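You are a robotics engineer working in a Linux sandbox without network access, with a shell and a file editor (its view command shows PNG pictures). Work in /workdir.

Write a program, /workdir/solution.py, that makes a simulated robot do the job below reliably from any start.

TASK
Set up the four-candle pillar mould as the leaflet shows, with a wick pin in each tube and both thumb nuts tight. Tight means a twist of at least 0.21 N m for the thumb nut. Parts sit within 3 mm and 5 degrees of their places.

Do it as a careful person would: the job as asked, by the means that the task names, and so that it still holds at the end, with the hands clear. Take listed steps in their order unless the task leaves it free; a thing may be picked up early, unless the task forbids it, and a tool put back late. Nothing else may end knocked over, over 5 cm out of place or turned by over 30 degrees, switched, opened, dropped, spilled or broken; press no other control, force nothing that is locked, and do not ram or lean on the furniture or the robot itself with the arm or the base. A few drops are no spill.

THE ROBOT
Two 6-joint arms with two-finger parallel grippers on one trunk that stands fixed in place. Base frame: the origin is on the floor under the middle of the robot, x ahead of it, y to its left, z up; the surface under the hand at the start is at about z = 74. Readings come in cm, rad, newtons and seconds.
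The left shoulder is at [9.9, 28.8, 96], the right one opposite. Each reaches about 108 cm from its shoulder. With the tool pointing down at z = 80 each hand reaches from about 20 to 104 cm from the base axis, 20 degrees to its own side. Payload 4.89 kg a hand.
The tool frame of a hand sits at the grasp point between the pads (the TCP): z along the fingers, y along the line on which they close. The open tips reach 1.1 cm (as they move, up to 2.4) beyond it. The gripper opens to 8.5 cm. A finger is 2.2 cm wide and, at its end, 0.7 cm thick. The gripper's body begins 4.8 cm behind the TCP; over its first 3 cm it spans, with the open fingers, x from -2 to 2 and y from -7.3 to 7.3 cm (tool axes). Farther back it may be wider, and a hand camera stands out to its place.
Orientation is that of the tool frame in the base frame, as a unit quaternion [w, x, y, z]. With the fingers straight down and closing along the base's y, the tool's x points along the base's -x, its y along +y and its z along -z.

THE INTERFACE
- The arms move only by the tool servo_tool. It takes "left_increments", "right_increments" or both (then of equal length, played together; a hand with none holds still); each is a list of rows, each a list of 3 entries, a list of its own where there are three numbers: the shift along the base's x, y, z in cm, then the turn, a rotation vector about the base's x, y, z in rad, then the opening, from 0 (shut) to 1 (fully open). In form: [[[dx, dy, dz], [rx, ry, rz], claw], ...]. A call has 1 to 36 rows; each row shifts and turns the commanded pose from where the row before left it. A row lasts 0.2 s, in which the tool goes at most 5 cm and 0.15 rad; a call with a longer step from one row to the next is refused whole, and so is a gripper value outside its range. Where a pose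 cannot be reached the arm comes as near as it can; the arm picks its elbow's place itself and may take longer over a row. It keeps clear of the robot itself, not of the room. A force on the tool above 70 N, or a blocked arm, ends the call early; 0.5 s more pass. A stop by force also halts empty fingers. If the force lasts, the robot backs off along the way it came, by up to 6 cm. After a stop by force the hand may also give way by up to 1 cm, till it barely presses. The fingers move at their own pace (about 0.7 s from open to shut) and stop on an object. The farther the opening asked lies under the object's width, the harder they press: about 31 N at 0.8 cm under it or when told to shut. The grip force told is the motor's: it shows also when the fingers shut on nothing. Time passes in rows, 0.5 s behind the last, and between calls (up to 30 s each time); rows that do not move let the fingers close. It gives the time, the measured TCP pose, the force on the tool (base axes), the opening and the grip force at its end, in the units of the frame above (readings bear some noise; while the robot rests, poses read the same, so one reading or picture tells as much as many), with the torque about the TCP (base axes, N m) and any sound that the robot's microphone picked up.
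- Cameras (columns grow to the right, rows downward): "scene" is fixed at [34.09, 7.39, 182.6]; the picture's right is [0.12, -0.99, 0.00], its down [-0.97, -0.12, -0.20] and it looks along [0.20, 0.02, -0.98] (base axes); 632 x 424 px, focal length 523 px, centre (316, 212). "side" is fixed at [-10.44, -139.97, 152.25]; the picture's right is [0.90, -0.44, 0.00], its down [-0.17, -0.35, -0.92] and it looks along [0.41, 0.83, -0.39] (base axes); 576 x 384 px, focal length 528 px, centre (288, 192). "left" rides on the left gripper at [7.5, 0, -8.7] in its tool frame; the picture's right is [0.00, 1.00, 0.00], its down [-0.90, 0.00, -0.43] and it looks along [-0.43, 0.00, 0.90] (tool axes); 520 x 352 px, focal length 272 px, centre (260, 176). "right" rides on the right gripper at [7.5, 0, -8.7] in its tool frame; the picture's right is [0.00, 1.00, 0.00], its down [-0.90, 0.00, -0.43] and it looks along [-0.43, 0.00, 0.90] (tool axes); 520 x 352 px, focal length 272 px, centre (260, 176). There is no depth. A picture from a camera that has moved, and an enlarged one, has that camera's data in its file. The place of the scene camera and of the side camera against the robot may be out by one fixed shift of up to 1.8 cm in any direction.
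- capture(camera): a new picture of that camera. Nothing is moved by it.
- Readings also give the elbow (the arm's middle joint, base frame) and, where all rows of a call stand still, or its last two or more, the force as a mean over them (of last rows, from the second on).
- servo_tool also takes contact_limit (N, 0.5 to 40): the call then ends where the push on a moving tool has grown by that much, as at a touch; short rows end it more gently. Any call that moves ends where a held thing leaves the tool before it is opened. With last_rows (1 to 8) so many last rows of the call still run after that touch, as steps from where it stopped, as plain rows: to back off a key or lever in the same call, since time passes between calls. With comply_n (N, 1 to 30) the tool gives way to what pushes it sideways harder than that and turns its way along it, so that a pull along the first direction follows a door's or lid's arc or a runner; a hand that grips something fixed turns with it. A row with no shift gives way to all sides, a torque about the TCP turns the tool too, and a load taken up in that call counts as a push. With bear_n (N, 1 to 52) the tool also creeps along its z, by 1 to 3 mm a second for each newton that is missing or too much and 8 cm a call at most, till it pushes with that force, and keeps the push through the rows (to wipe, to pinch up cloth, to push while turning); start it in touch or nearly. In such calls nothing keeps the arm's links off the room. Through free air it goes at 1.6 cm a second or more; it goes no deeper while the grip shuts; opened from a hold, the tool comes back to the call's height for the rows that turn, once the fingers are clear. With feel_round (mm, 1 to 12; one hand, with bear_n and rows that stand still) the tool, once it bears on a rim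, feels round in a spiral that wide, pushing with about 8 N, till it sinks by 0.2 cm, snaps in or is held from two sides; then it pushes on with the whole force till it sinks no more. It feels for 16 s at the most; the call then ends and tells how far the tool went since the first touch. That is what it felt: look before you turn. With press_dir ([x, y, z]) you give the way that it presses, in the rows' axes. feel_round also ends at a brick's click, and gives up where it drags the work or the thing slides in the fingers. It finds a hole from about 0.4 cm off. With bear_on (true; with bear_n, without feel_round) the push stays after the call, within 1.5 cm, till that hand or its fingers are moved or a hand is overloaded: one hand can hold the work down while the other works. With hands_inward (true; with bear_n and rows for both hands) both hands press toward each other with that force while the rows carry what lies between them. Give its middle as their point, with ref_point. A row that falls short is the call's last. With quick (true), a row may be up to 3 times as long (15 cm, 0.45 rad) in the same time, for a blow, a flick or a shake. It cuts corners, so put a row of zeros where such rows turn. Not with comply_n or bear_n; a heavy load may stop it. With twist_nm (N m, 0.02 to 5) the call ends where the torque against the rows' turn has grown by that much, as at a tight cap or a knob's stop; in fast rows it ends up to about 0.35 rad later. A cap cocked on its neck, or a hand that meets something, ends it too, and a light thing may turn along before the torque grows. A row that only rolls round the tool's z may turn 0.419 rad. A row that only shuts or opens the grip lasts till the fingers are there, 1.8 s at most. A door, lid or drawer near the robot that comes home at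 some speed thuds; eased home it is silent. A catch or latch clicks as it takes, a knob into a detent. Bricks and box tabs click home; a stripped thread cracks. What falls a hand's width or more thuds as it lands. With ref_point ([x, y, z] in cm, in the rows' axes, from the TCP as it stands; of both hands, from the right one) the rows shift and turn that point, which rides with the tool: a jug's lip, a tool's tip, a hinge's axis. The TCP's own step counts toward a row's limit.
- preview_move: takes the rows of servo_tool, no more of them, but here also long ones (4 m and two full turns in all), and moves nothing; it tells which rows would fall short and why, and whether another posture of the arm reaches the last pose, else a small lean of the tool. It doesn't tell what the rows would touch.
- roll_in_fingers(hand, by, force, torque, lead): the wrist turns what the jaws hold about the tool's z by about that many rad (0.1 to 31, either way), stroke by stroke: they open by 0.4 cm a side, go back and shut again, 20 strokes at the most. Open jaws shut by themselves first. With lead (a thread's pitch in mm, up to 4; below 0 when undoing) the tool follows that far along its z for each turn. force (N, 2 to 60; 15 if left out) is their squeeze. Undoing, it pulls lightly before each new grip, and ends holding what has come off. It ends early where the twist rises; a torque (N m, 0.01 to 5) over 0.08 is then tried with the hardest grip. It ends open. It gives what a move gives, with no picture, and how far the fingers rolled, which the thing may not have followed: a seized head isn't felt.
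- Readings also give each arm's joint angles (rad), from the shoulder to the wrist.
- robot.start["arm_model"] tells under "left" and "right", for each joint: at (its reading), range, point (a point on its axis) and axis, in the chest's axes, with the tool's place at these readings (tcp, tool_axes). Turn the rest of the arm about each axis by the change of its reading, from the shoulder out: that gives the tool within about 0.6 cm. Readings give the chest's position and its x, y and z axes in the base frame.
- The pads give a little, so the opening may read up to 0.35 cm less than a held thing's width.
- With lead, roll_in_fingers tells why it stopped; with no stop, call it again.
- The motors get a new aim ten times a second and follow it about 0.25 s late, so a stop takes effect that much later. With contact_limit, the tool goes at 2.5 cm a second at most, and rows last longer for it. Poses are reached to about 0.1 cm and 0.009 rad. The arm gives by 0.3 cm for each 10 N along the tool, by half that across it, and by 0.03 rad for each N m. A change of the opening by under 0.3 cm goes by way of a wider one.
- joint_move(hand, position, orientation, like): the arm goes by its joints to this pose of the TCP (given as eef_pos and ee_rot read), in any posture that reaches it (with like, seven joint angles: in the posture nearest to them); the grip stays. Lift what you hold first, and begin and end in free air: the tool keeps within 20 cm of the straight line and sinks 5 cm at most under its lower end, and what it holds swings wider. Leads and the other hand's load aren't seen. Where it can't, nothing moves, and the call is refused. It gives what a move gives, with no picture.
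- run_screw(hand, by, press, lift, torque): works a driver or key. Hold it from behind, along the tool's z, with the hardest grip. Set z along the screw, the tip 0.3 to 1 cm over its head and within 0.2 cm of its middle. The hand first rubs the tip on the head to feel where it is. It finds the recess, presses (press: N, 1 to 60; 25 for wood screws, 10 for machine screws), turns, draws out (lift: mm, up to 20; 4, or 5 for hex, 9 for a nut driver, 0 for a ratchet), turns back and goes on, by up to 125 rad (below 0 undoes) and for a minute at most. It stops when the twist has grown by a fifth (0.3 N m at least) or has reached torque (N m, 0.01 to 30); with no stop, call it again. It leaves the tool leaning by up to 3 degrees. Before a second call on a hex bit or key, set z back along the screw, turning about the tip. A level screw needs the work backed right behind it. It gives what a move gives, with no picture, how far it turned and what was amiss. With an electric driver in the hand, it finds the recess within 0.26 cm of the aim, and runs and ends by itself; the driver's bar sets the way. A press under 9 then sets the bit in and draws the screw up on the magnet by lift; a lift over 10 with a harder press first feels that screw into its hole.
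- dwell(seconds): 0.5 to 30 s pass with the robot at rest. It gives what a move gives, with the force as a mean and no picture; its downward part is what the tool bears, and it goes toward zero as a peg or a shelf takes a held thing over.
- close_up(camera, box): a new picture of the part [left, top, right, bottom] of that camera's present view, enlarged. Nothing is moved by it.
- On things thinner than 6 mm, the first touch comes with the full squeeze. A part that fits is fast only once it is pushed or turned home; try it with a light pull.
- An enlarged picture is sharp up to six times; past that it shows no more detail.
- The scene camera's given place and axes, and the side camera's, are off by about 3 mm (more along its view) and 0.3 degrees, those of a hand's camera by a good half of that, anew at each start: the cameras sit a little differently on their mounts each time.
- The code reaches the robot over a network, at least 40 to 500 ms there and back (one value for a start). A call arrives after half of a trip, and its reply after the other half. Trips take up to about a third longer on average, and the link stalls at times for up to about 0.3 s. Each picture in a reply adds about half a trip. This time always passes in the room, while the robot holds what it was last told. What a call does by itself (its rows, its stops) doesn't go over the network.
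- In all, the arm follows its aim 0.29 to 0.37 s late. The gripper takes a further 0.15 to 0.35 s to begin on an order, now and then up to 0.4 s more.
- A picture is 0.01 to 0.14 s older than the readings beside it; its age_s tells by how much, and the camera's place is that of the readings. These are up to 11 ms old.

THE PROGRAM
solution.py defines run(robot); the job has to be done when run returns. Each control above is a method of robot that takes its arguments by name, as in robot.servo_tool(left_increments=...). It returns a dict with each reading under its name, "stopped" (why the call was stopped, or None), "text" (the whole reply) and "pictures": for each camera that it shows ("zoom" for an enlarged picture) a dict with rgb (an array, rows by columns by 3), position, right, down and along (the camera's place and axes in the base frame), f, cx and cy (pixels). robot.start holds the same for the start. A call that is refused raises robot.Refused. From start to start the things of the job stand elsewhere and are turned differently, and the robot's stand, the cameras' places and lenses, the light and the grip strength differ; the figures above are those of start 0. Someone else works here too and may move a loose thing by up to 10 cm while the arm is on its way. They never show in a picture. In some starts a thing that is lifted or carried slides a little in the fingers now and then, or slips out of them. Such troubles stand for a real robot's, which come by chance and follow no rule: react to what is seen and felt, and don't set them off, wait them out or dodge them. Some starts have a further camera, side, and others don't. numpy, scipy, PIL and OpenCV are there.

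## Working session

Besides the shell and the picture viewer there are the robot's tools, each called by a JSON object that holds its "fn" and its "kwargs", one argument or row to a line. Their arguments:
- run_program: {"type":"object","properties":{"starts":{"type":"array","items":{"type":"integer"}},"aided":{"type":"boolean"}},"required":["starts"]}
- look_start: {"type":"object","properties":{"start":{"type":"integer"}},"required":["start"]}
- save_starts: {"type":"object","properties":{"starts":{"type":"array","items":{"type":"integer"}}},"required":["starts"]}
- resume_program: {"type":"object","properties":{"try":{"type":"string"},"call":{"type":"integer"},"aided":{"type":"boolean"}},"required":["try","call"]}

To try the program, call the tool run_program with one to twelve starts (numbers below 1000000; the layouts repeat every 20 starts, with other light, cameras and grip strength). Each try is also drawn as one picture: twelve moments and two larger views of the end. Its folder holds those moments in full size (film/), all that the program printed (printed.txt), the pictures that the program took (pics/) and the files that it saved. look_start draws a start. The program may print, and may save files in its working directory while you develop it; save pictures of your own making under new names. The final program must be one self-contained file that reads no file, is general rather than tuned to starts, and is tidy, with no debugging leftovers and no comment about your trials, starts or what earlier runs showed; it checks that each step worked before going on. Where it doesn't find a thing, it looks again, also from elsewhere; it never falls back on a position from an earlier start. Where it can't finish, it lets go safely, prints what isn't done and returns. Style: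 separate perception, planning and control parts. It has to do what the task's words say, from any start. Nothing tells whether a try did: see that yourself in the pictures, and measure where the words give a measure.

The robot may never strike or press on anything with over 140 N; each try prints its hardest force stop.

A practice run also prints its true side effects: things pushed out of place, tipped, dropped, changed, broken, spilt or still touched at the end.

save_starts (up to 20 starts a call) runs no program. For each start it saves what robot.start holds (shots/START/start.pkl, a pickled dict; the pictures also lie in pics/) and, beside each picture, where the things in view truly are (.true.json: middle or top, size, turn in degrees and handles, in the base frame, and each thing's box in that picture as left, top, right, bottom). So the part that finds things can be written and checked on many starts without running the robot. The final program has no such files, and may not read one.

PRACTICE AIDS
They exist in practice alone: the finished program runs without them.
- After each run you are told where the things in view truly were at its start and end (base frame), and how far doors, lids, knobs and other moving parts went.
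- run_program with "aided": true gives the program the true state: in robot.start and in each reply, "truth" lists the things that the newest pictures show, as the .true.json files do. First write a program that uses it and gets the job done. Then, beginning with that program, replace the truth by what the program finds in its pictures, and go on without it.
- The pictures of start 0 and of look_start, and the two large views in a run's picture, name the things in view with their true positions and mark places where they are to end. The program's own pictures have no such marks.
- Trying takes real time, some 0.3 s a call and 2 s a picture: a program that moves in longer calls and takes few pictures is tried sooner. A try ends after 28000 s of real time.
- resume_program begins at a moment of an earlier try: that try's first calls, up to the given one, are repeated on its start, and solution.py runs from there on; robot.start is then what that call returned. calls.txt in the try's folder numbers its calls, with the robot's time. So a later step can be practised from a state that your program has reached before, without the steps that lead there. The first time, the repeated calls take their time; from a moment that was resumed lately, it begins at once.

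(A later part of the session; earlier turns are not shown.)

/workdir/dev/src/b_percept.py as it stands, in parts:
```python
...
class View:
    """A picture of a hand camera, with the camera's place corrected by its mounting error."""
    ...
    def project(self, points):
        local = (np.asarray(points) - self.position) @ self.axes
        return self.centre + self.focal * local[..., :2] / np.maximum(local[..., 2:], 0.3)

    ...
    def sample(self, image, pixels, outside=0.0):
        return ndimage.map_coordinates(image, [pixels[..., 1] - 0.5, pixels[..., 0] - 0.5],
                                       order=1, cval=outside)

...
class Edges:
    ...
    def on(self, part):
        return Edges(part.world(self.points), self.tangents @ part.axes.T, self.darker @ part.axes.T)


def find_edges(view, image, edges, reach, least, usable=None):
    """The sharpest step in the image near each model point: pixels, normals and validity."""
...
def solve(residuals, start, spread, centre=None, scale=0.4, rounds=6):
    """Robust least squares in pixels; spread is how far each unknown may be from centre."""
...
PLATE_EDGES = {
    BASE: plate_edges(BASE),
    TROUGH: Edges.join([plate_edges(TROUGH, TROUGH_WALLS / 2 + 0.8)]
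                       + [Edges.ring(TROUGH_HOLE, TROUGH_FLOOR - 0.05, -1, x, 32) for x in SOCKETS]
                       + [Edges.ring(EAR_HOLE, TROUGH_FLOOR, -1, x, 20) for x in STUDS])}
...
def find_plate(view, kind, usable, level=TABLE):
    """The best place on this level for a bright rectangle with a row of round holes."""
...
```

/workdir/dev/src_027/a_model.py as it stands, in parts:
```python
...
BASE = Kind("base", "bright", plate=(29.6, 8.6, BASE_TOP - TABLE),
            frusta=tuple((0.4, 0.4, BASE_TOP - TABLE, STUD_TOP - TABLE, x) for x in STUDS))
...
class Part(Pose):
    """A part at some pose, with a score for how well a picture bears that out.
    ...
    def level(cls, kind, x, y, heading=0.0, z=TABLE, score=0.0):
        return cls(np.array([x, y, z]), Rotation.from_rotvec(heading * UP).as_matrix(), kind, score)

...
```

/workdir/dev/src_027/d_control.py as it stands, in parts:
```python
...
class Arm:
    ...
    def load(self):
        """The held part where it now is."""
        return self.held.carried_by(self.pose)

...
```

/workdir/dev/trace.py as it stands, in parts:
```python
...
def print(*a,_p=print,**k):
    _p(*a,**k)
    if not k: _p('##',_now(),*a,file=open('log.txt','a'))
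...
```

View /workdir/dev/m.png

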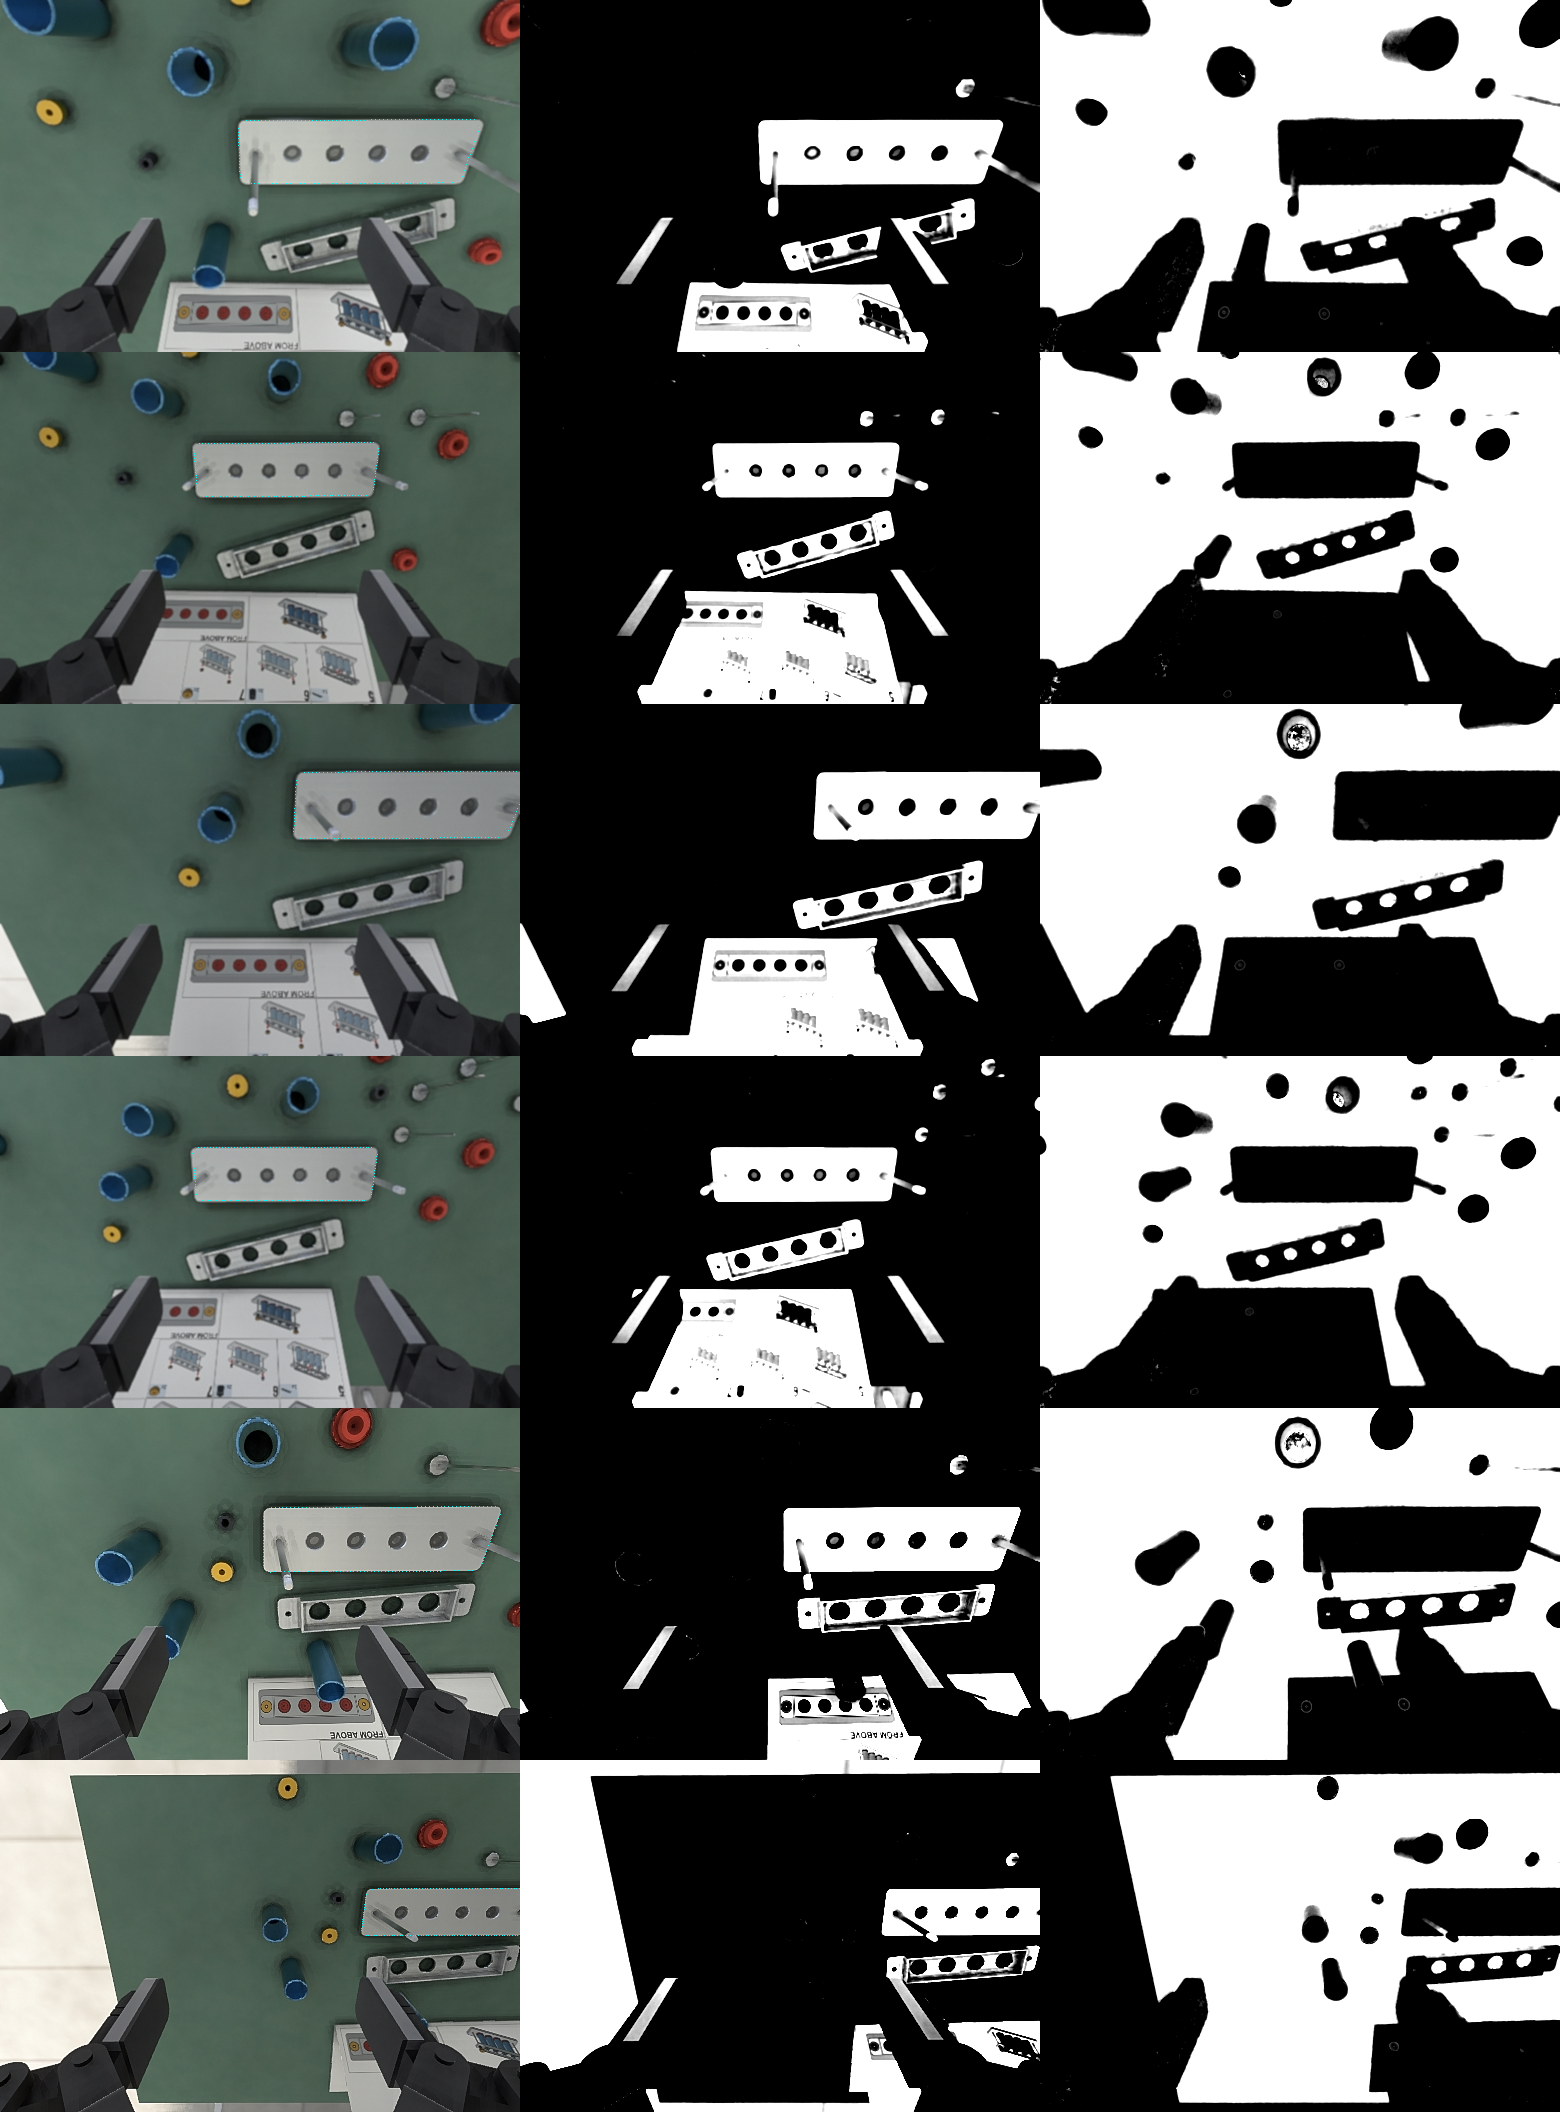

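```bash
cd /workdir/dev; sed -n 420,693p src/b_percept.py; ls ../shots | wc -l; ls ../shots
```

```text
    return np.float32(telling * (colour - (1 - colour) * unhidden))


def carve(views, evidence, centre):
    """The largest lumps of space that two views or more show in colour, and none without it."""
    step, half = 0.3, 24
    ticks = np.arange(-half, half, step)
    grid = np.stack(np.meshgrid(centre[0] + ticks, centre[1] + ticks,
                                np.arange(TABLE + 0.15, STUD_TOP + 2, step), indexing="ij"), axis=-1)
    votes = np.zeros(grid.shape[:3])
    for view, image in zip(views, evidence):
        alive = votes >= 0
        columns, rows = (view.project(grid[alive]) + 1).astype(int).T
        padded = np.pad(cv2.dilate(image, np.ones((2, 2))), 1)
        values = padded[rows.clip(0, padded.shape[0] - 1), columns.clip(0, padded.shape[1] - 1)]
        votes[alive] += np.where(values < -0.6, -9, values > 0)
    lumps, _ = ndimage.label(votes >= 2, np.ones((3, 3, 3)))
    sizes = np.bincount(lumps[lumps > 0], votes[lumps > 0] ** 4, minlength=1)
    return [grid[lumps == index] for index in np.argsort(-sizes)[:4] if sizes[index] > 250]


def silhouettes(views, evidence, part, margin=0):
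    """For each view, the part's silhouette and the evidence in a window round it."""
    hulls = part.hulls()
    corners = np.vstack(hulls)
    for view, image in zip(views, evidence):
        pixels = view.project(corners)
        low = np.maximum(pixels.min(0) - 1 - margin, 0).astype(int)
        high = np.maximum(pixels.max(0) + 2 + margin, 0).astype(int)
        window = image[low[1]:high[1], low[0]:high[0]]
        if window.size:
            yield view.draw(hulls, origin=low, shape=window.shape), window


def fit_stray(views, evidence, kind, lump):
    """The pose, at any slant, in which a part's silhouettes cover most colour near this lump."""
    def covered(part):
        sums = [float((inside * window).sum()) for inside, window in silhouettes(views, evidence, part)]
        return sum(sums) - 300 * max(TABLE - 0.1 - part.lowest, 0)

    def climb(part, steps):
        best = covered(part)
        for step in steps:
            turn = step / max(kind.radius, kind.height / 2)
            pivots = (0.5,) if kind is not PIN else (0.03, 1.0)
            for _ in range(8):
                moves = [part.shifted(sign * step * way) for sign in (-1, 1) for way in part.axes.T]
                moves += [part.turned(sign * turn * way, part.at(share * kind.height))
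                          for sign in (-1, 1) for way in part.axes.T[:2] for share in pivots]
                gains = [covered(move) for move in moves]
                if max(gains) <= best:
                    break
                best, part = max(gains), moves[int(np.argmax(gains))]
        return part

    centre = lump.mean(0)
    longest = np.linalg.svd(lump - centre, full_matrices=False)[2][0]
    axes = [UP, longest, -longest] + [np.sin(slant) * way + np.cos(slant) * UP
                                      for slant in (0.8, np.pi / 2, 2.2) for way in spokes(24)]
    upright = Part(centre - kind.height / 2 * UP, kind=kind, stray=True)
    starts = [part.shifted(share * kind.height * part.axis)
              for part in [upright.aimed(axis, centre) for axis in axes] + [upright.flipped()]
              for share in np.linspace(-0.45, 0.45, 7 if kind is PIN else 3)]
    starts = [part.shifted(max(TABLE - part.lowest, 0) * UP) for part in starts]
    distinct = []
    for part in sorted(starts, key=covered, reverse=True):
        if len(distinct) < 7 and all(part.axis @ other.axis < 0.85 for other in distinct):
            distinct.append(part)
    rough = sorted((climb(part, (0.4, 0.2)) for part in distinct), key=covered)
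    return max((climb(part, (0.1, 0.05)) for part in rough[-3:]), key=covered)


def outline_score(views, evidence, part):
    """Near 1 if the part's colour fills its silhouettes and ends at their rims."""
    sums = np.zeros(5)
    for inside, window in silhouettes(views, evidence, part, 5):
        band = grown(inside, 5) - grown(inside, 1)
        sums += [(inside * window).sum(), (inside * np.abs(window)).sum(), inside.sum(),
                 (band * np.maximum(window, 0)).sum(), band.sum()]
    return float(sums[0] / max(sums[1], 0.3 * sums[2], 1) - sums[3] / max(sums[4], 1))


def at_rest(views, part):
    """A fitted part, set level if the rings on top of it show, and set onto what it lies on."""
    if abs(part.axis[2]) > 0.7 and part.kind is not PIN:
        level = (part if part.axis[2] > 0 else part.reversed()).aimed(UP, part.waist)
        if sum(right_way_up(view, level) for view in views) < 0:
            level = level.reversed()
        rings = np.median([centre_standing(view, level, reach=0.4).score for view in views])
        if rings > part.kind.least_score + 0.15 or abs(part.axis[2]) > 0.98:
            part = level
        elif abs(part.axis[2]) > 0.9 and part.axis @ level.axis < 0:
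            part = part.reversed()
    elif part.axis[2] > 0.99:
        part = part.aimed(UP, part.position)
    drop = min((z - part.lowest for z in (TABLE, BASE_TOP, SPACER.seat)), key=abs)
    return part.shifted(drop * UP) if abs(drop) < 0.5 else part


def is_borne(part, known):
    """Whether a part touches the table or a known part, rather than hanging in the air."""
    others = cKDTree(np.vstack([other.surface() for other in known]))
    return part.lowest < TABLE + 0.7 or others.query(part.surface())[0].min() < 0.7


def find_stray(views, kind, known, centre):
    """The best sighting of a part of this kind, at any pose, that is none of the known parts.

    known begins with the base.
    """
    evidence = [stray_evidence(view, kind, known, view.depth(centre)) for view in views]
    parts = [fit_stray(views, evidence, kind, lump) for lump in carve(views, evidence, centre)]
    parts = [at_rest(views, replace(part, score=outline_score(views, evidence, part))) for part in parts]
    return max((part for part in parts if part.score > 0.3 and is_borne(part, known)),
               key=lambda part: part.score, default=None)


# ---- a part in the hand ---------------------------------------------------------------------

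SEEN_IN_HAND = (PIN, SEAL, TUBE, TROUGH)


def locate_held(view, held):
    """Where a part (given in the tool frame) is now seen to sit in the fingers."""
    kind, part = held.kind, held.carried_by(view.tool)
    pads = Pose(view.tool.world(1.2 * UP), view.tool.axes)
    if kind is TROUGH:
        image, edges = view.rgb.min(axis=2), PLATE_EDGES[kind]
        spread = (0.1, 0.02, 0.3, 0, 0.01, 0.002)
    elif kind is PIN:
        image, edges = view.rgb.min(axis=2), ring_edges(kind.rings)
        spread = (0.01, 0.02, 0.05, 0.003, 0.01, 0)
    else:
        image, edges = 100 * view.colours[kind.colour], outline_edges(view, part)
        spread = (0.1, 0.02, 0.3, 0, 0.01 if kind is TUBE else 0.002, 0)
    return fit_part(view, image, part, edges, spread, 0.7, pads, least=4).relative_to(view.tool)


def follow_held(view, held):
    """Where an upright part is seen that may have slid a good way down in the fingers.

    To the camera, a pin that has slid looks much like one that leans; sliding is the likelier.
    """
    options = []
    for slide in np.arange(0, 2.8, 0.25):
        guess = held.shifted(-slide * held.axis)
        seen = locate_held(view, guess)
        options.append((seen.score - flat_distance(seen.position, guess.position) - 0.1 * slide, seen))
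    return max(options, key=lambda option: option[0])[1]


# ---- a part at its seat ---------------------------------------------------------------------

def colour_share(view, part):
    inside = view.draw(coloured_hulls(part)) * view.open_view
    return float((inside * view.colours[part.kind.colour]).sum() / max(inside.sum(), 20))


def sits_home(view, part):
    """Whether the view shows this part at its seat: its colour, and its edges where they belong."""
    if part.kind is SPACER:
        seen = fit_part(view, -view.rgb.mean(axis=2), part, outline_edges(view, part),
                        (1, 1, 0, 0, 0, 0), 0.3, least=3)
    elif part.kind is TROUGH:
        seen = centre_plate(view, part, 0.4)
    else:
        seen = centre_standing(view, part)
    return (seen.score > 0.35 and flat_distance(seen.position, part.position) < 0.33
            and colour_share(view, part) > (0.65 if part.kind is PIN else 0.3))


# ---- what is known of the table -------------------------------------------------------------

class Bench:
    """The base, the parts that are home on it, those still loose, and where a finger was stopped."""

    def __init__(self, base):
        self.base = base
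        self.home = set()
        self.loose = []
        self.bumps = []

    def open_places(self, kind):
        return [place for place in kind.places if (kind, place) not in self.home]

    def loose_of(self, kind):
        return [part for part in self.loose if part.kind is kind]

    def lacks(self, kind):
        return len(self.loose_of(kind)) < len(self.open_places(kind))

    def assembly(self):
        return [self.base] + [seated(kind, place, self.base) for kind, place in self.home]

    def obstacles(self, *without):
        """Points on all that is in the way of a hand from above, which can't get under the trough."""
        parts = [part for part in self.assembly() + self.loose if part not in without]
        points = [part.surface() for part in parts] + self.bumps
        if not self.open_places(TROUGH):
            trough = seated(TROUGH, 0.0, self.base).surface()[::2]
            points += [trough - depth * UP for depth in (2, 4, 6, 8)]
        return np.vstack(points)

    def forget(self, part):
        self.loose = [other for other in self.loose if other is not part]

    def note(self, part):
        """Enters a sighting in place of any earlier one of the same part."""
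        apart = np.inf if part.kind is TROUGH else 1.8
        self.loose = [old for old in self.loose
                      if old.kind is not part.kind or flat_distance(old.middle, part.middle) > apart]
        self.loose.append(part)

    def centre_base(self, view, base, held):
        """The base, centred near this pose in a few small steps; None if too little of it shows."""
        above = self.home | (set() if self.open_places(TUBE) else {(TROUGH, 0.0)})
        hiding = [seated(kind, place, base) for kind, place in above]
        hiding += [held.carried_by(view.tool)] if held else []
        usable = view.open_view_past(hulls_of(hiding) + base.hulls()[1:])
        if (view.sample(usable, view.project(PLATE_EDGES[BASE].on(base).points)) > 0.9).mean() < 0.2:
            return None
        for _ in range(4):
            base = centre_plate(view, base, 0.5, usable, (0.05, 0.05, 0, 0, 0, 0.005))
            if base.score > 0.8:
                break
        return base

    def follow_base(self, view, held=None):
        """Keeps up with small shifts of the base. Gives False if the view shows that it has gone."""
        base = self.centre_base(view, self.base, held)
        if base and base.score > 0.65:
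            self.base = base
        return base is None or base is self.base

    def seek_base(self, view, held=None):
        """Finds the base where it was, else anew, also by the trough on it. Tells whether it did."""
        known = self.base
        if self.follow_base(view, held) and self.base is not known:
            return True
        plates = [centre_plate(view, self.base, 1.5), find_plate(view, BASE, view.open_view)]
        if not self.open_places(TUBE):
            plates.append(find_plate(view, TROUGH, view.open_view, TROUGH.seat))
        found = []
        for plate in plates:
            heading = self.base.heading + wrapped(2 * (plate.heading - self.base.heading)) / 2
            base = self.centre_base(view, Part.level(BASE, *plate.position[:2], heading), held)
            if base and base.score > 0.65 and flat_distance(base.position, self.base.position) < 15:
                found.append((base.score + plate.score, base))
        if found:
            self.base = max(found, key=lambda option: option[0])[1]
        return bool(found)

    def take_in(self, view):
        """Brings the standing parts up to date with a view. Gives those that it shows."""
        usable = view.open_view_past(hulls_of(self.assembly()))
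        self.loose = [part for part in self.loose
                      if part.stray or not shows_bare_table(view, part, usable)]
        seen = []
        if self.open_places(TROUGH):
            known = [centre_plate(view, part, 0.5, usable) for part in self.loose_of(TROUGH)]
            seen = [part for part in known or [find_plate(view, TROUGH, usable)]
                    if part.score > TROUGH.least_score]
        usable = view.open_view_past(hulls_of(self.assembly() + (seen or self.loose_of(TROUGH))))
        for kind in ROUND_KINDS:
            if self.open_places(kind):
                seen += standing_parts(view, kind, usable)
        for part in seen:
            self.note(part)
        return seen

    def take_in_home(self, view, kind):
        """Notes the places at which the view shows a part of this kind to be home."""
        self.home |= {(kind, place) for place in self.open_places(kind)
                      if sits_home(view, seated(kind, place, self.base))}
20
0
1
10
11
12
13
14
15
16
17
18
19
2
3
4
5
6
7
8
9
```

```bash
cd /workdir/dev; cat > blur.py <<'E'
from load import *
import sys
def lin(x):
    x=x/255; return 255*np.where(x<0.04045,x/12.92,((x+0.055)/1.055)**2.4)
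def widen(v,image,base):
    E=PLATE_EDGES[BASE]
    x=np.r_[base.position[:2],base.heading,0]
    for reach in (4,2.5):
        found,normals,good,vis=find_edges(v,image,E.on(Part.level(BASE,*x[:3])),reach,4)
        res=lambda y:((v.project(E.on(Part.level(BASE,*y[:3])).points)-found)*normals).sum(1)[good]+y[3]
        x=solve(res,x,[2,2,.2,2],scale=0.6)
    r=res(x)-x[3]; short=np.abs(E.darker[:,0])[good]>0.5
    # edge width
    off=np.arange(-6,6.01,.25); P=v.sample(image,found[good][:,None]+off[:,None]*normals[good][:,None],np.nan); P=np.nanmedian(P,0)
    width=(P.max()-P.min())/(-np.diff(P).min()/.25)/2.507
    return -np.median(r[~short]),-np.median(r[short]) if short.any() else 0,width
out=[]
for d in sorted(glob.glob('/workdir/runs/02[4-9]*'))+sorted(glob.glob('/workdir/shots/*')):
  for side in('right',):
    fs=sorted(glob.glob(f'{d}/pics/*{side}.png'))
    if not fs: continue
    f=fs[0]
    p=json.load(open(f[:-4]+'.json')); p['rgb']=np.array(Image.open(f).convert('RGB'))
    v=View(p,8.5); b=find_plate(v,BASE,v.open_view)
    if b.score<0.3: continue
    a=widen(v,v.rgb.min(2),b); c=widen(v,lin(v.rgb.min(2)),b)
    out.append((a[2],d[9:],b.score,a,c))
for o in sorted(out): print('%-22s score %.2f  gamma: long %.2f short %.2f sigma %.2f | linear: long %.2f short %.2f sigma %.2f'%(o[1],o[2],*o[3],*o[4]))
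E
python3 blur.py
```

```text
shots/18               score 0.97  gamma: long 0.00 short -0.22 sigma 0.36 | linear: long 0.06 short -0.15 sigma 0.35
runs/027_start1056     score 0.90  gamma: long -0.13 short -0.60 sigma 0.38 | linear: long -0.06 short -0.56 sigma 0.38
shots/11               score 0.97  gamma: long 0.04 short 0.14 sigma 0.38 | linear: long 0.04 short 0.15 sigma 0.37
shots/15               score 0.98  gamma: long -0.06 short -0.14 sigma 0.39 | linear: long -0.02 short -0.17 sigma 0.36
runs/028_start1637     score 0.95  gamma: long -0.03 short 0.15 sigma 0.40 | linear: long -0.02 short 0.11 sigma 0.39
shots/16               score 0.88  gamma: long 0.43 short 0.81 sigma 0.42 | linear: long 0.42 short 0.79 sigma 0.38
runs/026_start35       score 0.92  gamma: long -0.16 short -0.52 sigma 0.43 | linear: long -0.21 short -0.59 sigma 0.41
shots/4                score 0.97  gamma: long 0.12 short 0.33 sigma 0.44 | linear: long 0.12 short 0.30 sigma 0.39
runs/027_start301      score 0.89  gamma: long -0.22 short -0.64 sigma 0.45 | linear: long -0.25 short -0.61 sigma 0.41
shots/13               score 0.97  gamma: long -0.14 short -0.18 sigma 0.46 | linear: long -0.18 short -0.19 sigma 0.41
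runs/027_start1300     score 0.88  gamma: long 0.10 short 0.57 sigma 0.46 | linear: long 0.03 short 0.60 sigma 0.42
runs/028_start1501     score 0.97  gamma: long 0.00 short -0.20 sigma 0.49 | linear: long -0.02 short -0.27 sigma 0.43
shots/6                score 0.96  gamma: long 0.08 short 0.39 sigma 0.50 | linear: long -0.02 short 0.36 sigma 0.43
runs/027_start422      score 0.89  gamma: long -0.15 short -0.66 sigma 0.51 | linear: long -0.22 short -0.77 sigma 0.45
shots/19               score 0.88  gamma: long -0.34 short -0.81 sigma 0.52 | linear: long -0.45 short -0.88 sigma 0.45
runs/027_start790      score 0.98  gamma: long -0.18 short -0.21 sigma 0.55 | linear: long -0.35 short -0.29 sigma 0.43
shots/10               score 0.95  gamma: long 0.02 short -0.52 sigma 0.56 | linear: long -0.10 short -0.64 sigma 0.50
runs/026_start43       score 0.97  gamma: long -0.08 short -0.27 sigma 0.57 | linear: long -0.18 short -0.43 sigma 0.51
runs/027_start547      score 0.97  gamma: long 0.28 short 0.40 sigma 0.58 | linear: long 0.13 short 0.25 sigma 0.52
shots/12               score 0.88  gamma: long -0.24 short -0.97 sigma 0.58 | linear: long -0.40 short -1.08 sigma 0.48
runs/028_start1584     score 0.99  gamma: long 0.27 short 0.36 sigma 0.62 | linear: long 0.10 short 0.23 sigma 0.60
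shots/3                score 0.89  gamma: long -0.07 short -0.54 sigma 0.64 | linear: long -0.23 short -0.69 sigma 0.58
shots/0                score 0.98  gamma: long 0.32 short 0.24 sigma 0.65 | linear: long 0.09 short 0.08 sigma 0.67
runs/028_start1613     score 0.87  gamma: long 0.21 short 0.60 sigma 0.66 | linear: long 0.02 short 0.39 sigma 0.58
runs/027_start1175     score 0.94  gamma: long 0.27 short 0.39 sigma 0.72 | linear: long 0.03 short 0.19 sigma 0.57
runs/027_start668      score 0.97  gamma: long 0.26 short 0.19 sigma 0.75 | linear: long 0.02 short -0.02 sigma 0.64
shots/5                score 0.97  gamma: long 0.33 short 0.30 sigma 0.75 | linear: long 0.09 short 0.12 sigma 0.64
runs/027_start934      score 0.90  gamma: long 0.25 short 0.04 sigma 0.77 | linear: long -0.07 short -0.18 sigma 0.57
shots/2                score 0.97  gamma: long 0.22 short 0.24 sigma 0.79 | linear: long -0.04 short 0.01 sigma 0.63
shots/8                score 0.91  gamma: long 0.05 short -0.43 sigma 0.82 | linear: long -0.27 short -0.78 sigma 0.72
runs/027_start1412     score 0.91  gamma: long 0.37 short 0.48 sigma 0.84 | linear: long 0.06 short 0.19 sigma 0.74
runs/028_start1412     score 0.91  gamma: long 0.37 short 0.48 sigma 0.84 | linear: long 0.06 short 0.19 sigma 0.74
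runs/026_start49       score 0.97  gamma: long 0.09 short -0.03 sigma 0.84 | linear: long -0.23 short -0.28 sigma 0.73
shots/7                score 0.69  gamma: long 0.50 short 0.90 sigma 0.84 | linear: long 0.18 short 0.59 sigma 0.77
runs/027_start811      score 0.98  gamma: long 0.28 short 0.25 sigma 0.85 | linear: long -0.02 short -0.03 sigma 0.72
runs/028_start1545     score 0.81  gamma: long 0.46 short 0.66 sigma 0.87 | linear: long 0.17 short 0.40 sigma 0.70
shots/1                score 0.73  gamma: long 0.43 short 0.62 sigma 0.87 | linear: long 0.06 short 0.30 sigma 0.74
shots/9                score 0.89  gamma: long 0.16 short -0.42 sigma 0.88 | linear: long -0.16 short -0.76 sigma 0.83
runs/027_start1289     score 0.89  gamma: long -0.00 short -0.44 sigma 0.88 | linear: long -0.38 short -0.88 sigma 0.90
runs/028_start1523     score 0.51  gamma: long 0.64 short 1.18 sigma 0.92 | linear: long 0.30 short 0.83 sigma 0.79
runs/026_start105      score 0.60  gamma: long 0.52 short 0.87 sigma 0.96 | linear: long 0.17 short 0.53 sigma 0.88
runs/028_start1566     score 0.52  gamma: long 0.77 short 0.92 sigma 0.96 | linear: long 0.41 short 0.58 sigma 0.80
shots/17               score 0.85  gamma: long 0.09 short 0.50 sigma 1.00 | linear: long -0.13 short 0.32 sigma 0.63
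shots/14               score 0.51  gamma: long 0.67 short 0.71 sigma 1.09 | linear: long 0.20 short 0.30 sigma 0.96
```

{"fn": "save_starts", "kwargs": {
  "starts": [5000,5001,5002,5003,5004,5005,5006,5007,5008,5009,5010,5011,5012,5013,5014,5015,5016,5017,5018,5019]
}}

```text
shots/5000: start.pkl, pics/000_scene.true.json, pics/000_right.true.json, pics/000_left.true.json, pics/000_side.true.json
shots/5001: start.pkl, pics/000_scene.true.json, pics/000_right.true.json, pics/000_left.true.json, pics/000_side.true.json
shots/5002: start.pkl, pics/000_scene.true.json, pics/000_right.true.json, pics/000_left.true.json, pics/000_side.true.json
shots/5003: start.pkl, pics/000_scene.true.json, pics/000_right.true.json, pics/000_left.true.json, pics/000_side.true.json
shots/5004: start.pkl, pics/000_scene.true.json, pics/000_right.true.json, pics/000_left.true.json, pics/000_side.true.json
shots/5005: start.pkl, pics/000_scene.true.json, pics/000_right.true.json, pics/000_left.true.json, pics/000_side.true.json
shots/5006: start.pkl, pics/000_scene.true.json, pics/000_right.true.json, pics/000_left.true.json, pics/000_side.true.json
shots/5007: start.pkl, pics/000_scene.true.json, pics/000_right.true.json, pics/000_left.true.json, pics/000_side.true.json
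shots/5008: start.pkl, pics/000_scene.true.json, pics/000_right.true.json, pics/000_left.true.json, pics/000_side.true.json
shots/5009: start.pkl, pics/000_scene.true.json, pics/000_right.true.json, pics/000_left.true.json, pics/000_side.true.json
shots/5010: start.pkl, pics/000_scene.true.json, pics/000_right.true.json, pics/000_left.true.json, pics/000_side.true.json
shots/5011: start.pkl, pics/000_scene.true.json, pics/000_right.true.json, pics/000_left.true.json, pics/000_side.true.json
shots/5012: start.pkl, pics/000_scene.true.json, pics/000_right.true.json, pics/000_left.true.json, pics/000_side.true.json
shots/5013: start.pkl, pics/000_scene.true.json, pics/000_right.true.json, pics/000_left.true.json, pics/000_side.true.json
shots/5014: start.pkl, pics/000_scene.true.json, pics/000_right.true.json, pics/000_left.true.json, pics/000_side.true.json
shots/5015: start.pkl, pics/000_scene.true.json, pics/000_right.true.json, pics/000_left.true.json, pics/000_side.true.json
shots/5016: start.pkl, pics/000_scene.true.json, pics/000_right.true.json, pics/000_left.true.json, pics/000_side.true.json
shots/5017: start.pkl, pics/000_scene.true.json, pics/000_right.true.json, pics/000_left.true.json, pics/000_side.true.json
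shots/5018: start.pkl, pics/000_scene.true.json, pics/000_right.true.json, pics/000_left.true.json, pics/000_side.true.json
shots/5019: start.pkl, pics/000_scene.true.json, pics/000_right.true.json, pics/000_left.true.json, pics/000_side.true.json
```

{"fn": "save_starts", "kwargs": {
  "starts": [5020,5021,5022,5023,5024,5025,5026,5027,5028,5029,5030,5031,5032,5033,5034,5035,5036,5037,5038,5039]
}}

```text
shots/5020: start.pkl, pics/000_scene.true.json, pics/000_right.true.json, pics/000_left.true.json, pics/000_side.true.json
shots/5021: start.pkl, pics/000_scene.true.json, pics/000_right.true.json, pics/000_left.true.json, pics/000_side.true.json
shots/5022: start.pkl, pics/000_scene.true.json, pics/000_right.true.json, pics/000_left.true.json, pics/000_side.true.json
shots/5023: start.pkl, pics/000_scene.true.json, pics/000_right.true.json, pics/000_left.true.json, pics/000_side.true.json
shots/5024: start.pkl, pics/000_scene.true.json, pics/000_right.true.json, pics/000_left.true.json, pics/000_side.true.json
shots/5025: start.pkl, pics/000_scene.true.json, pics/000_right.true.json, pics/000_left.true.json, pics/000_side.true.json
shots/5026: start.pkl, pics/000_scene.true.json, pics/000_right.true.json, pics/000_left.true.json, pics/000_side.true.json
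shots/5027: start.pkl, pics/000_scene.true.json, pics/000_right.true.json, pics/000_left.true.json, pics/000_side.true.json
shots/5028: start.pkl, pics/000_scene.true.json, pics/000_right.true.json, pics/000_left.true.json, pics/000_side.true.json
shots/5029: start.pkl, pics/000_scene.true.json, pics/000_right.true.json, pics/000_left.true.json, pics/000_side.true.json
shots/5030: start.pkl, pics/000_scene.true.json, pics/000_right.true.json, pics/000_left.true.json, pics/000_side.true.json
shots/5031: start.pkl, pics/000_scene.true.json, pics/000_right.true.json, pics/000_left.true.json, pics/000_side.true.json
shots/5032: start.pkl, pics/000_scene.true.json, pics/000_right.true.json, pics/000_left.true.json, pics/000_side.true.json
shots/5033: start.pkl, pics/000_scene.true.json, pics/000_right.true.json, pics/000_left.true.json, pics/000_side.true.json
shots/5034: start.pkl, pics/000_scene.true.json, pics/000_right.true.json, pics/000_left.true.json, pics/000_side.true.json
shots/5035: start.pkl, pics/000_scene.true.json, pics/000_right.true.json, pics/000_left.true.json, pics/000_side.true.json
shots/5036: start.pkl, pics/000_scene.true.json, pics/000_right.true.json, pics/000_left.true.json, pics/000_side.true.json
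shots/5037: start.pkl, pics/000_scene.true.json, pics/000_right.true.json, pics/000_left.true.json, pics/000_side.true.json
shots/5038: start.pkl, pics/000_scene.true.json, pics/000_right.true.json, pics/000_left.true.json, pics/000_side.true.json
shots/5039: start.pkl, pics/000_scene.true.json, pics/000_right.true.json, pics/000_left.true.json, pics/000_side.true.json
```

{"fn": "save_starts", "kwargs": {
  "starts": [5040,5041,5042,5043,5044,5045,5046,5047,5048,5049,5050,5051,5052,5053,5054,5055,5056,5057,5058,5059]
}}

```text
shots/5040: start.pkl, pics/000_scene.true.json, pics/000_right.true.json, pics/000_left.true.json, pics/000_side.true.json
shots/5041: start.pkl, pics/000_scene.true.json, pics/000_right.true.json, pics/000_left.true.json, pics/000_side.true.json
shots/5042: start.pkl, pics/000_scene.true.json, pics/000_right.true.json, pics/000_left.true.json, pics/000_side.true.json
shots/5043: start.pkl, pics/000_scene.true.json, pics/000_right.true.json, pics/000_left.true.json, pics/000_side.true.json
shots/5044: start.pkl, pics/000_scene.true.json, pics/000_right.true.json, pics/000_left.true.json, pics/000_side.true.json
shots/5045: start.pkl, pics/000_scene.true.json, pics/000_right.true.json, pics/000_left.true.json, pics/000_side.true.json
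shots/5046: start.pkl, pics/000_scene.true.json, pics/000_right.true.json, pics/000_left.true.json, pics/000_side.true.json
shots/5047: start.pkl, pics/000_scene.true.json, pics/000_right.true.json, pics/000_left.true.json, pics/000_side.true.json
shots/5048: start.pkl, pics/000_scene.true.json, pics/000_right.true.json, pics/000_left.true.json, pics/000_side.true.json
shots/5049: start.pkl, pics/000_scene.true.json, pics/000_right.true.json, pics/000_left.true.json, pics/000_side.true.json
shots/5050: start.pkl, pics/000_scene.true.json, pics/000_right.true.json, pics/000_left.true.json, pics/000_side.true.json
shots/5051: start.pkl, pics/000_scene.true.json, pics/000_right.true.json, pics/000_left.true.json, pics/000_side.true.json
shots/5052: start.pkl, pics/000_scene.true.json, pics/000_right.true.json, pics/000_left.true.json, pics/000_side.true.json
shots/5053: start.pkl, pics/000_scene.true.json, pics/000_right.true.json, pics/000_left.true.json, pics/000_side.true.json
shots/5054: start.pkl, pics/000_scene.true.json, pics/000_right.true.json, pics/000_left.true.json, pics/000_side.true.json
shots/5055: start.pkl, pics/000_scene.true.json, pics/000_right.true.json, pics/000_left.true.json, pics/000_side.true.json
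shots/5056: start.pkl, pics/000_scene.true.json, pics/000_right.true.json, pics/000_left.true.json, pics/000_side.true.json
shots/5057: start.pkl, pics/000_scene.true.json, pics/000_right.true.json, pics/000_left.true.json, pics/000_side.true.json
shots/5058: start.pkl, pics/000_scene.true.json, pics/000_right.true.json, pics/000_left.true.json, pics/000_side.true.json
shots/5059: start.pkl, pics/000_scene.true.json, pics/000_right.true.json, pics/000_left.true.json, pics/000_side.true.json
```

{"fn": "save_starts", "kwargs": {
  "starts": [5060,5061,5062,5063,5064,5065,5066,5067,5068,5069,5070,5071,5072,5073,5074,5075,5076,5077,5078,5079]
}}

```text
shots/5060: start.pkl, pics/000_scene.true.json, pics/000_right.true.json, pics/000_left.true.json, pics/000_side.true.json
shots/5061: start.pkl, pics/000_scene.true.json, pics/000_right.true.json, pics/000_left.true.json, pics/000_side.true.json
shots/5062: start.pkl, pics/000_scene.true.json, pics/000_right.true.json, pics/000_left.true.json, pics/000_side.true.json
shots/5063: start.pkl, pics/000_scene.true.json, pics/000_right.true.json, pics/000_left.true.json, pics/000_side.true.json
shots/5064: start.pkl, pics/000_scene.true.json, pics/000_right.true.json, pics/000_left.true.json, pics/000_side.true.json
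shots/5065: start.pkl, pics/000_scene.true.json, pics/000_right.true.json, pics/000_left.true.json, pics/000_side.true.json
shots/5066: start.pkl, pics/000_scene.true.json, pics/000_right.true.json, pics/000_left.true.json, pics/000_side.true.json
shots/5067: start.pkl, pics/000_scene.true.json, pics/000_right.true.json, pics/000_left.true.json, pics/000_side.true.json
shots/5068: start.pkl, pics/000_scene.true.json, pics/000_right.true.json, pics/000_left.true.json, pics/000_side.true.json
shots/5069: start.pkl, pics/000_scene.true.json, pics/000_right.true.json, pics/000_left.true.json, pics/000_side.true.json
shots/5070: start.pkl, pics/000_scene.true.json, pics/000_right.true.json, pics/000_left.true.json, pics/000_side.true.json
shots/5071: start.pkl, pics/000_scene.true.json, pics/000_right.true.json, pics/000_left.true.json, pics/000_side.true.json
shots/5072: start.pkl, pics/000_scene.true.json, pics/000_right.true.json, pics/000_left.true.json, pics/000_side.true.json
shots/5073: start.pkl, pics/000_scene.true.json, pics/000_right.true.json, pics/000_left.true.json, pics/000_side.true.json
shots/5074: start.pkl, pics/000_scene.true.json, pics/000_right.true.json, pics/000_left.true.json, pics/000_side.true.json
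shots/5075: start.pkl, pics/000_scene.true.json, pics/000_right.true.json, pics/000_left.true.json, pics/000_side.true.json
shots/5076: start.pkl, pics/000_scene.true.json, pics/000_right.true.json, pics/000_left.true.json, pics/000_side.true.json
shots/5077: start.pkl, pics/000_scene.true.json, pics/000_right.true.json, pics/000_left.true.json, pics/000_side.true.json
shots/5078: start.pkl, pics/000_scene.true.json, pics/000_right.true.json, pics/000_left.true.json, pics/000_side.true.json
shots/5079: start.pkl, pics/000_scene.true.json, pics/000_right.true.json, pics/000_left.true.json, pics/000_side.true.json
```

{"fn": "save_starts", "kwargs": {
  "starts": [5080,5081,5082,5083,5084,5085,5086,5087,5088,5089,5090,5091,5092,5093,5094,5095,5096,5097,5098,5099]
}}

```text
shots/5080: start.pkl, pics/000_scene.true.json, pics/000_right.true.json, pics/000_left.true.json, pics/000_side.true.json
shots/5081: start.pkl, pics/000_scene.true.json, pics/000_right.true.json, pics/000_left.true.json, pics/000_side.true.json
shots/5082: start.pkl, pics/000_scene.true.json, pics/000_right.true.json, pics/000_left.true.json, pics/000_side.true.json
shots/5083: start.pkl, pics/000_scene.true.json, pics/000_right.true.json, pics/000_left.true.json, pics/000_side.true.json
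shots/5084: start.pkl, pics/000_scene.true.json, pics/000_right.true.json, pics/000_left.true.json, pics/000_side.true.json
shots/5085: start.pkl, pics/000_scene.true.json, pics/000_right.true.json, pics/000_left.true.json, pics/000_side.true.json
shots/5086: start.pkl, pics/000_scene.true.json, pics/000_right.true.json, pics/000_left.true.json, pics/000_side.true.json
shots/5087: start.pkl, pics/000_scene.true.json, pics/000_right.true.json, pics/000_left.true.json, pics/000_side.true.json
shots/5088: start.pkl, pics/000_scene.true.json, pics/000_right.true.json, pics/000_left.true.json, pics/000_side.true.json
shots/5089: start.pkl, pics/000_scene.true.json, pics/000_right.true.json, pics/000_left.true.json, pics/000_side.true.json
shots/5090: start.pkl, pics/000_scene.true.json, pics/000_right.true.json, pics/000_left.true.json, pics/000_side.true.json
shots/5091: start.pkl, pics/000_scene.true.json, pics/000_right.true.json, pics/000_left.true.json, pics/000_side.true.json
shots/5092: start.pkl, pics/000_scene.true.json, pics/000_right.true.json, pics/000_left.true.json, pics/000_side.true.json
shots/5093: start.pkl, pics/000_scene.true.json, pics/000_right.true.json, pics/000_left.true.json, pics/000_side.true.json
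shots/5094: start.pkl, pics/000_scene.true.json, pics/000_right.true.json, pics/000_left.true.json, pics/000_side.true.json
shots/5095: start.pkl, pics/000_scene.true.json, pics/000_right.true.json, pics/000_left.true.json, pics/000_side.true.json
shots/5096: start.pkl, pics/000_scene.true.json, pics/000_right.true.json, pics/000_left.true.json, pics/000_side.true.json
shots/5097: start.pkl, pics/000_scene.true.json, pics/000_right.true.json, pics/000_left.true.json, pics/000_side.true.json
shots/5098: start.pkl, pics/000_scene.true.json, pics/000_right.true.json, pics/000_left.true.json, pics/000_side.true.json
shots/5099: start.pkl, pics/000_scene.true.json, pics/000_right.true.json, pics/000_left.true.json, pics/000_side.true.json
```

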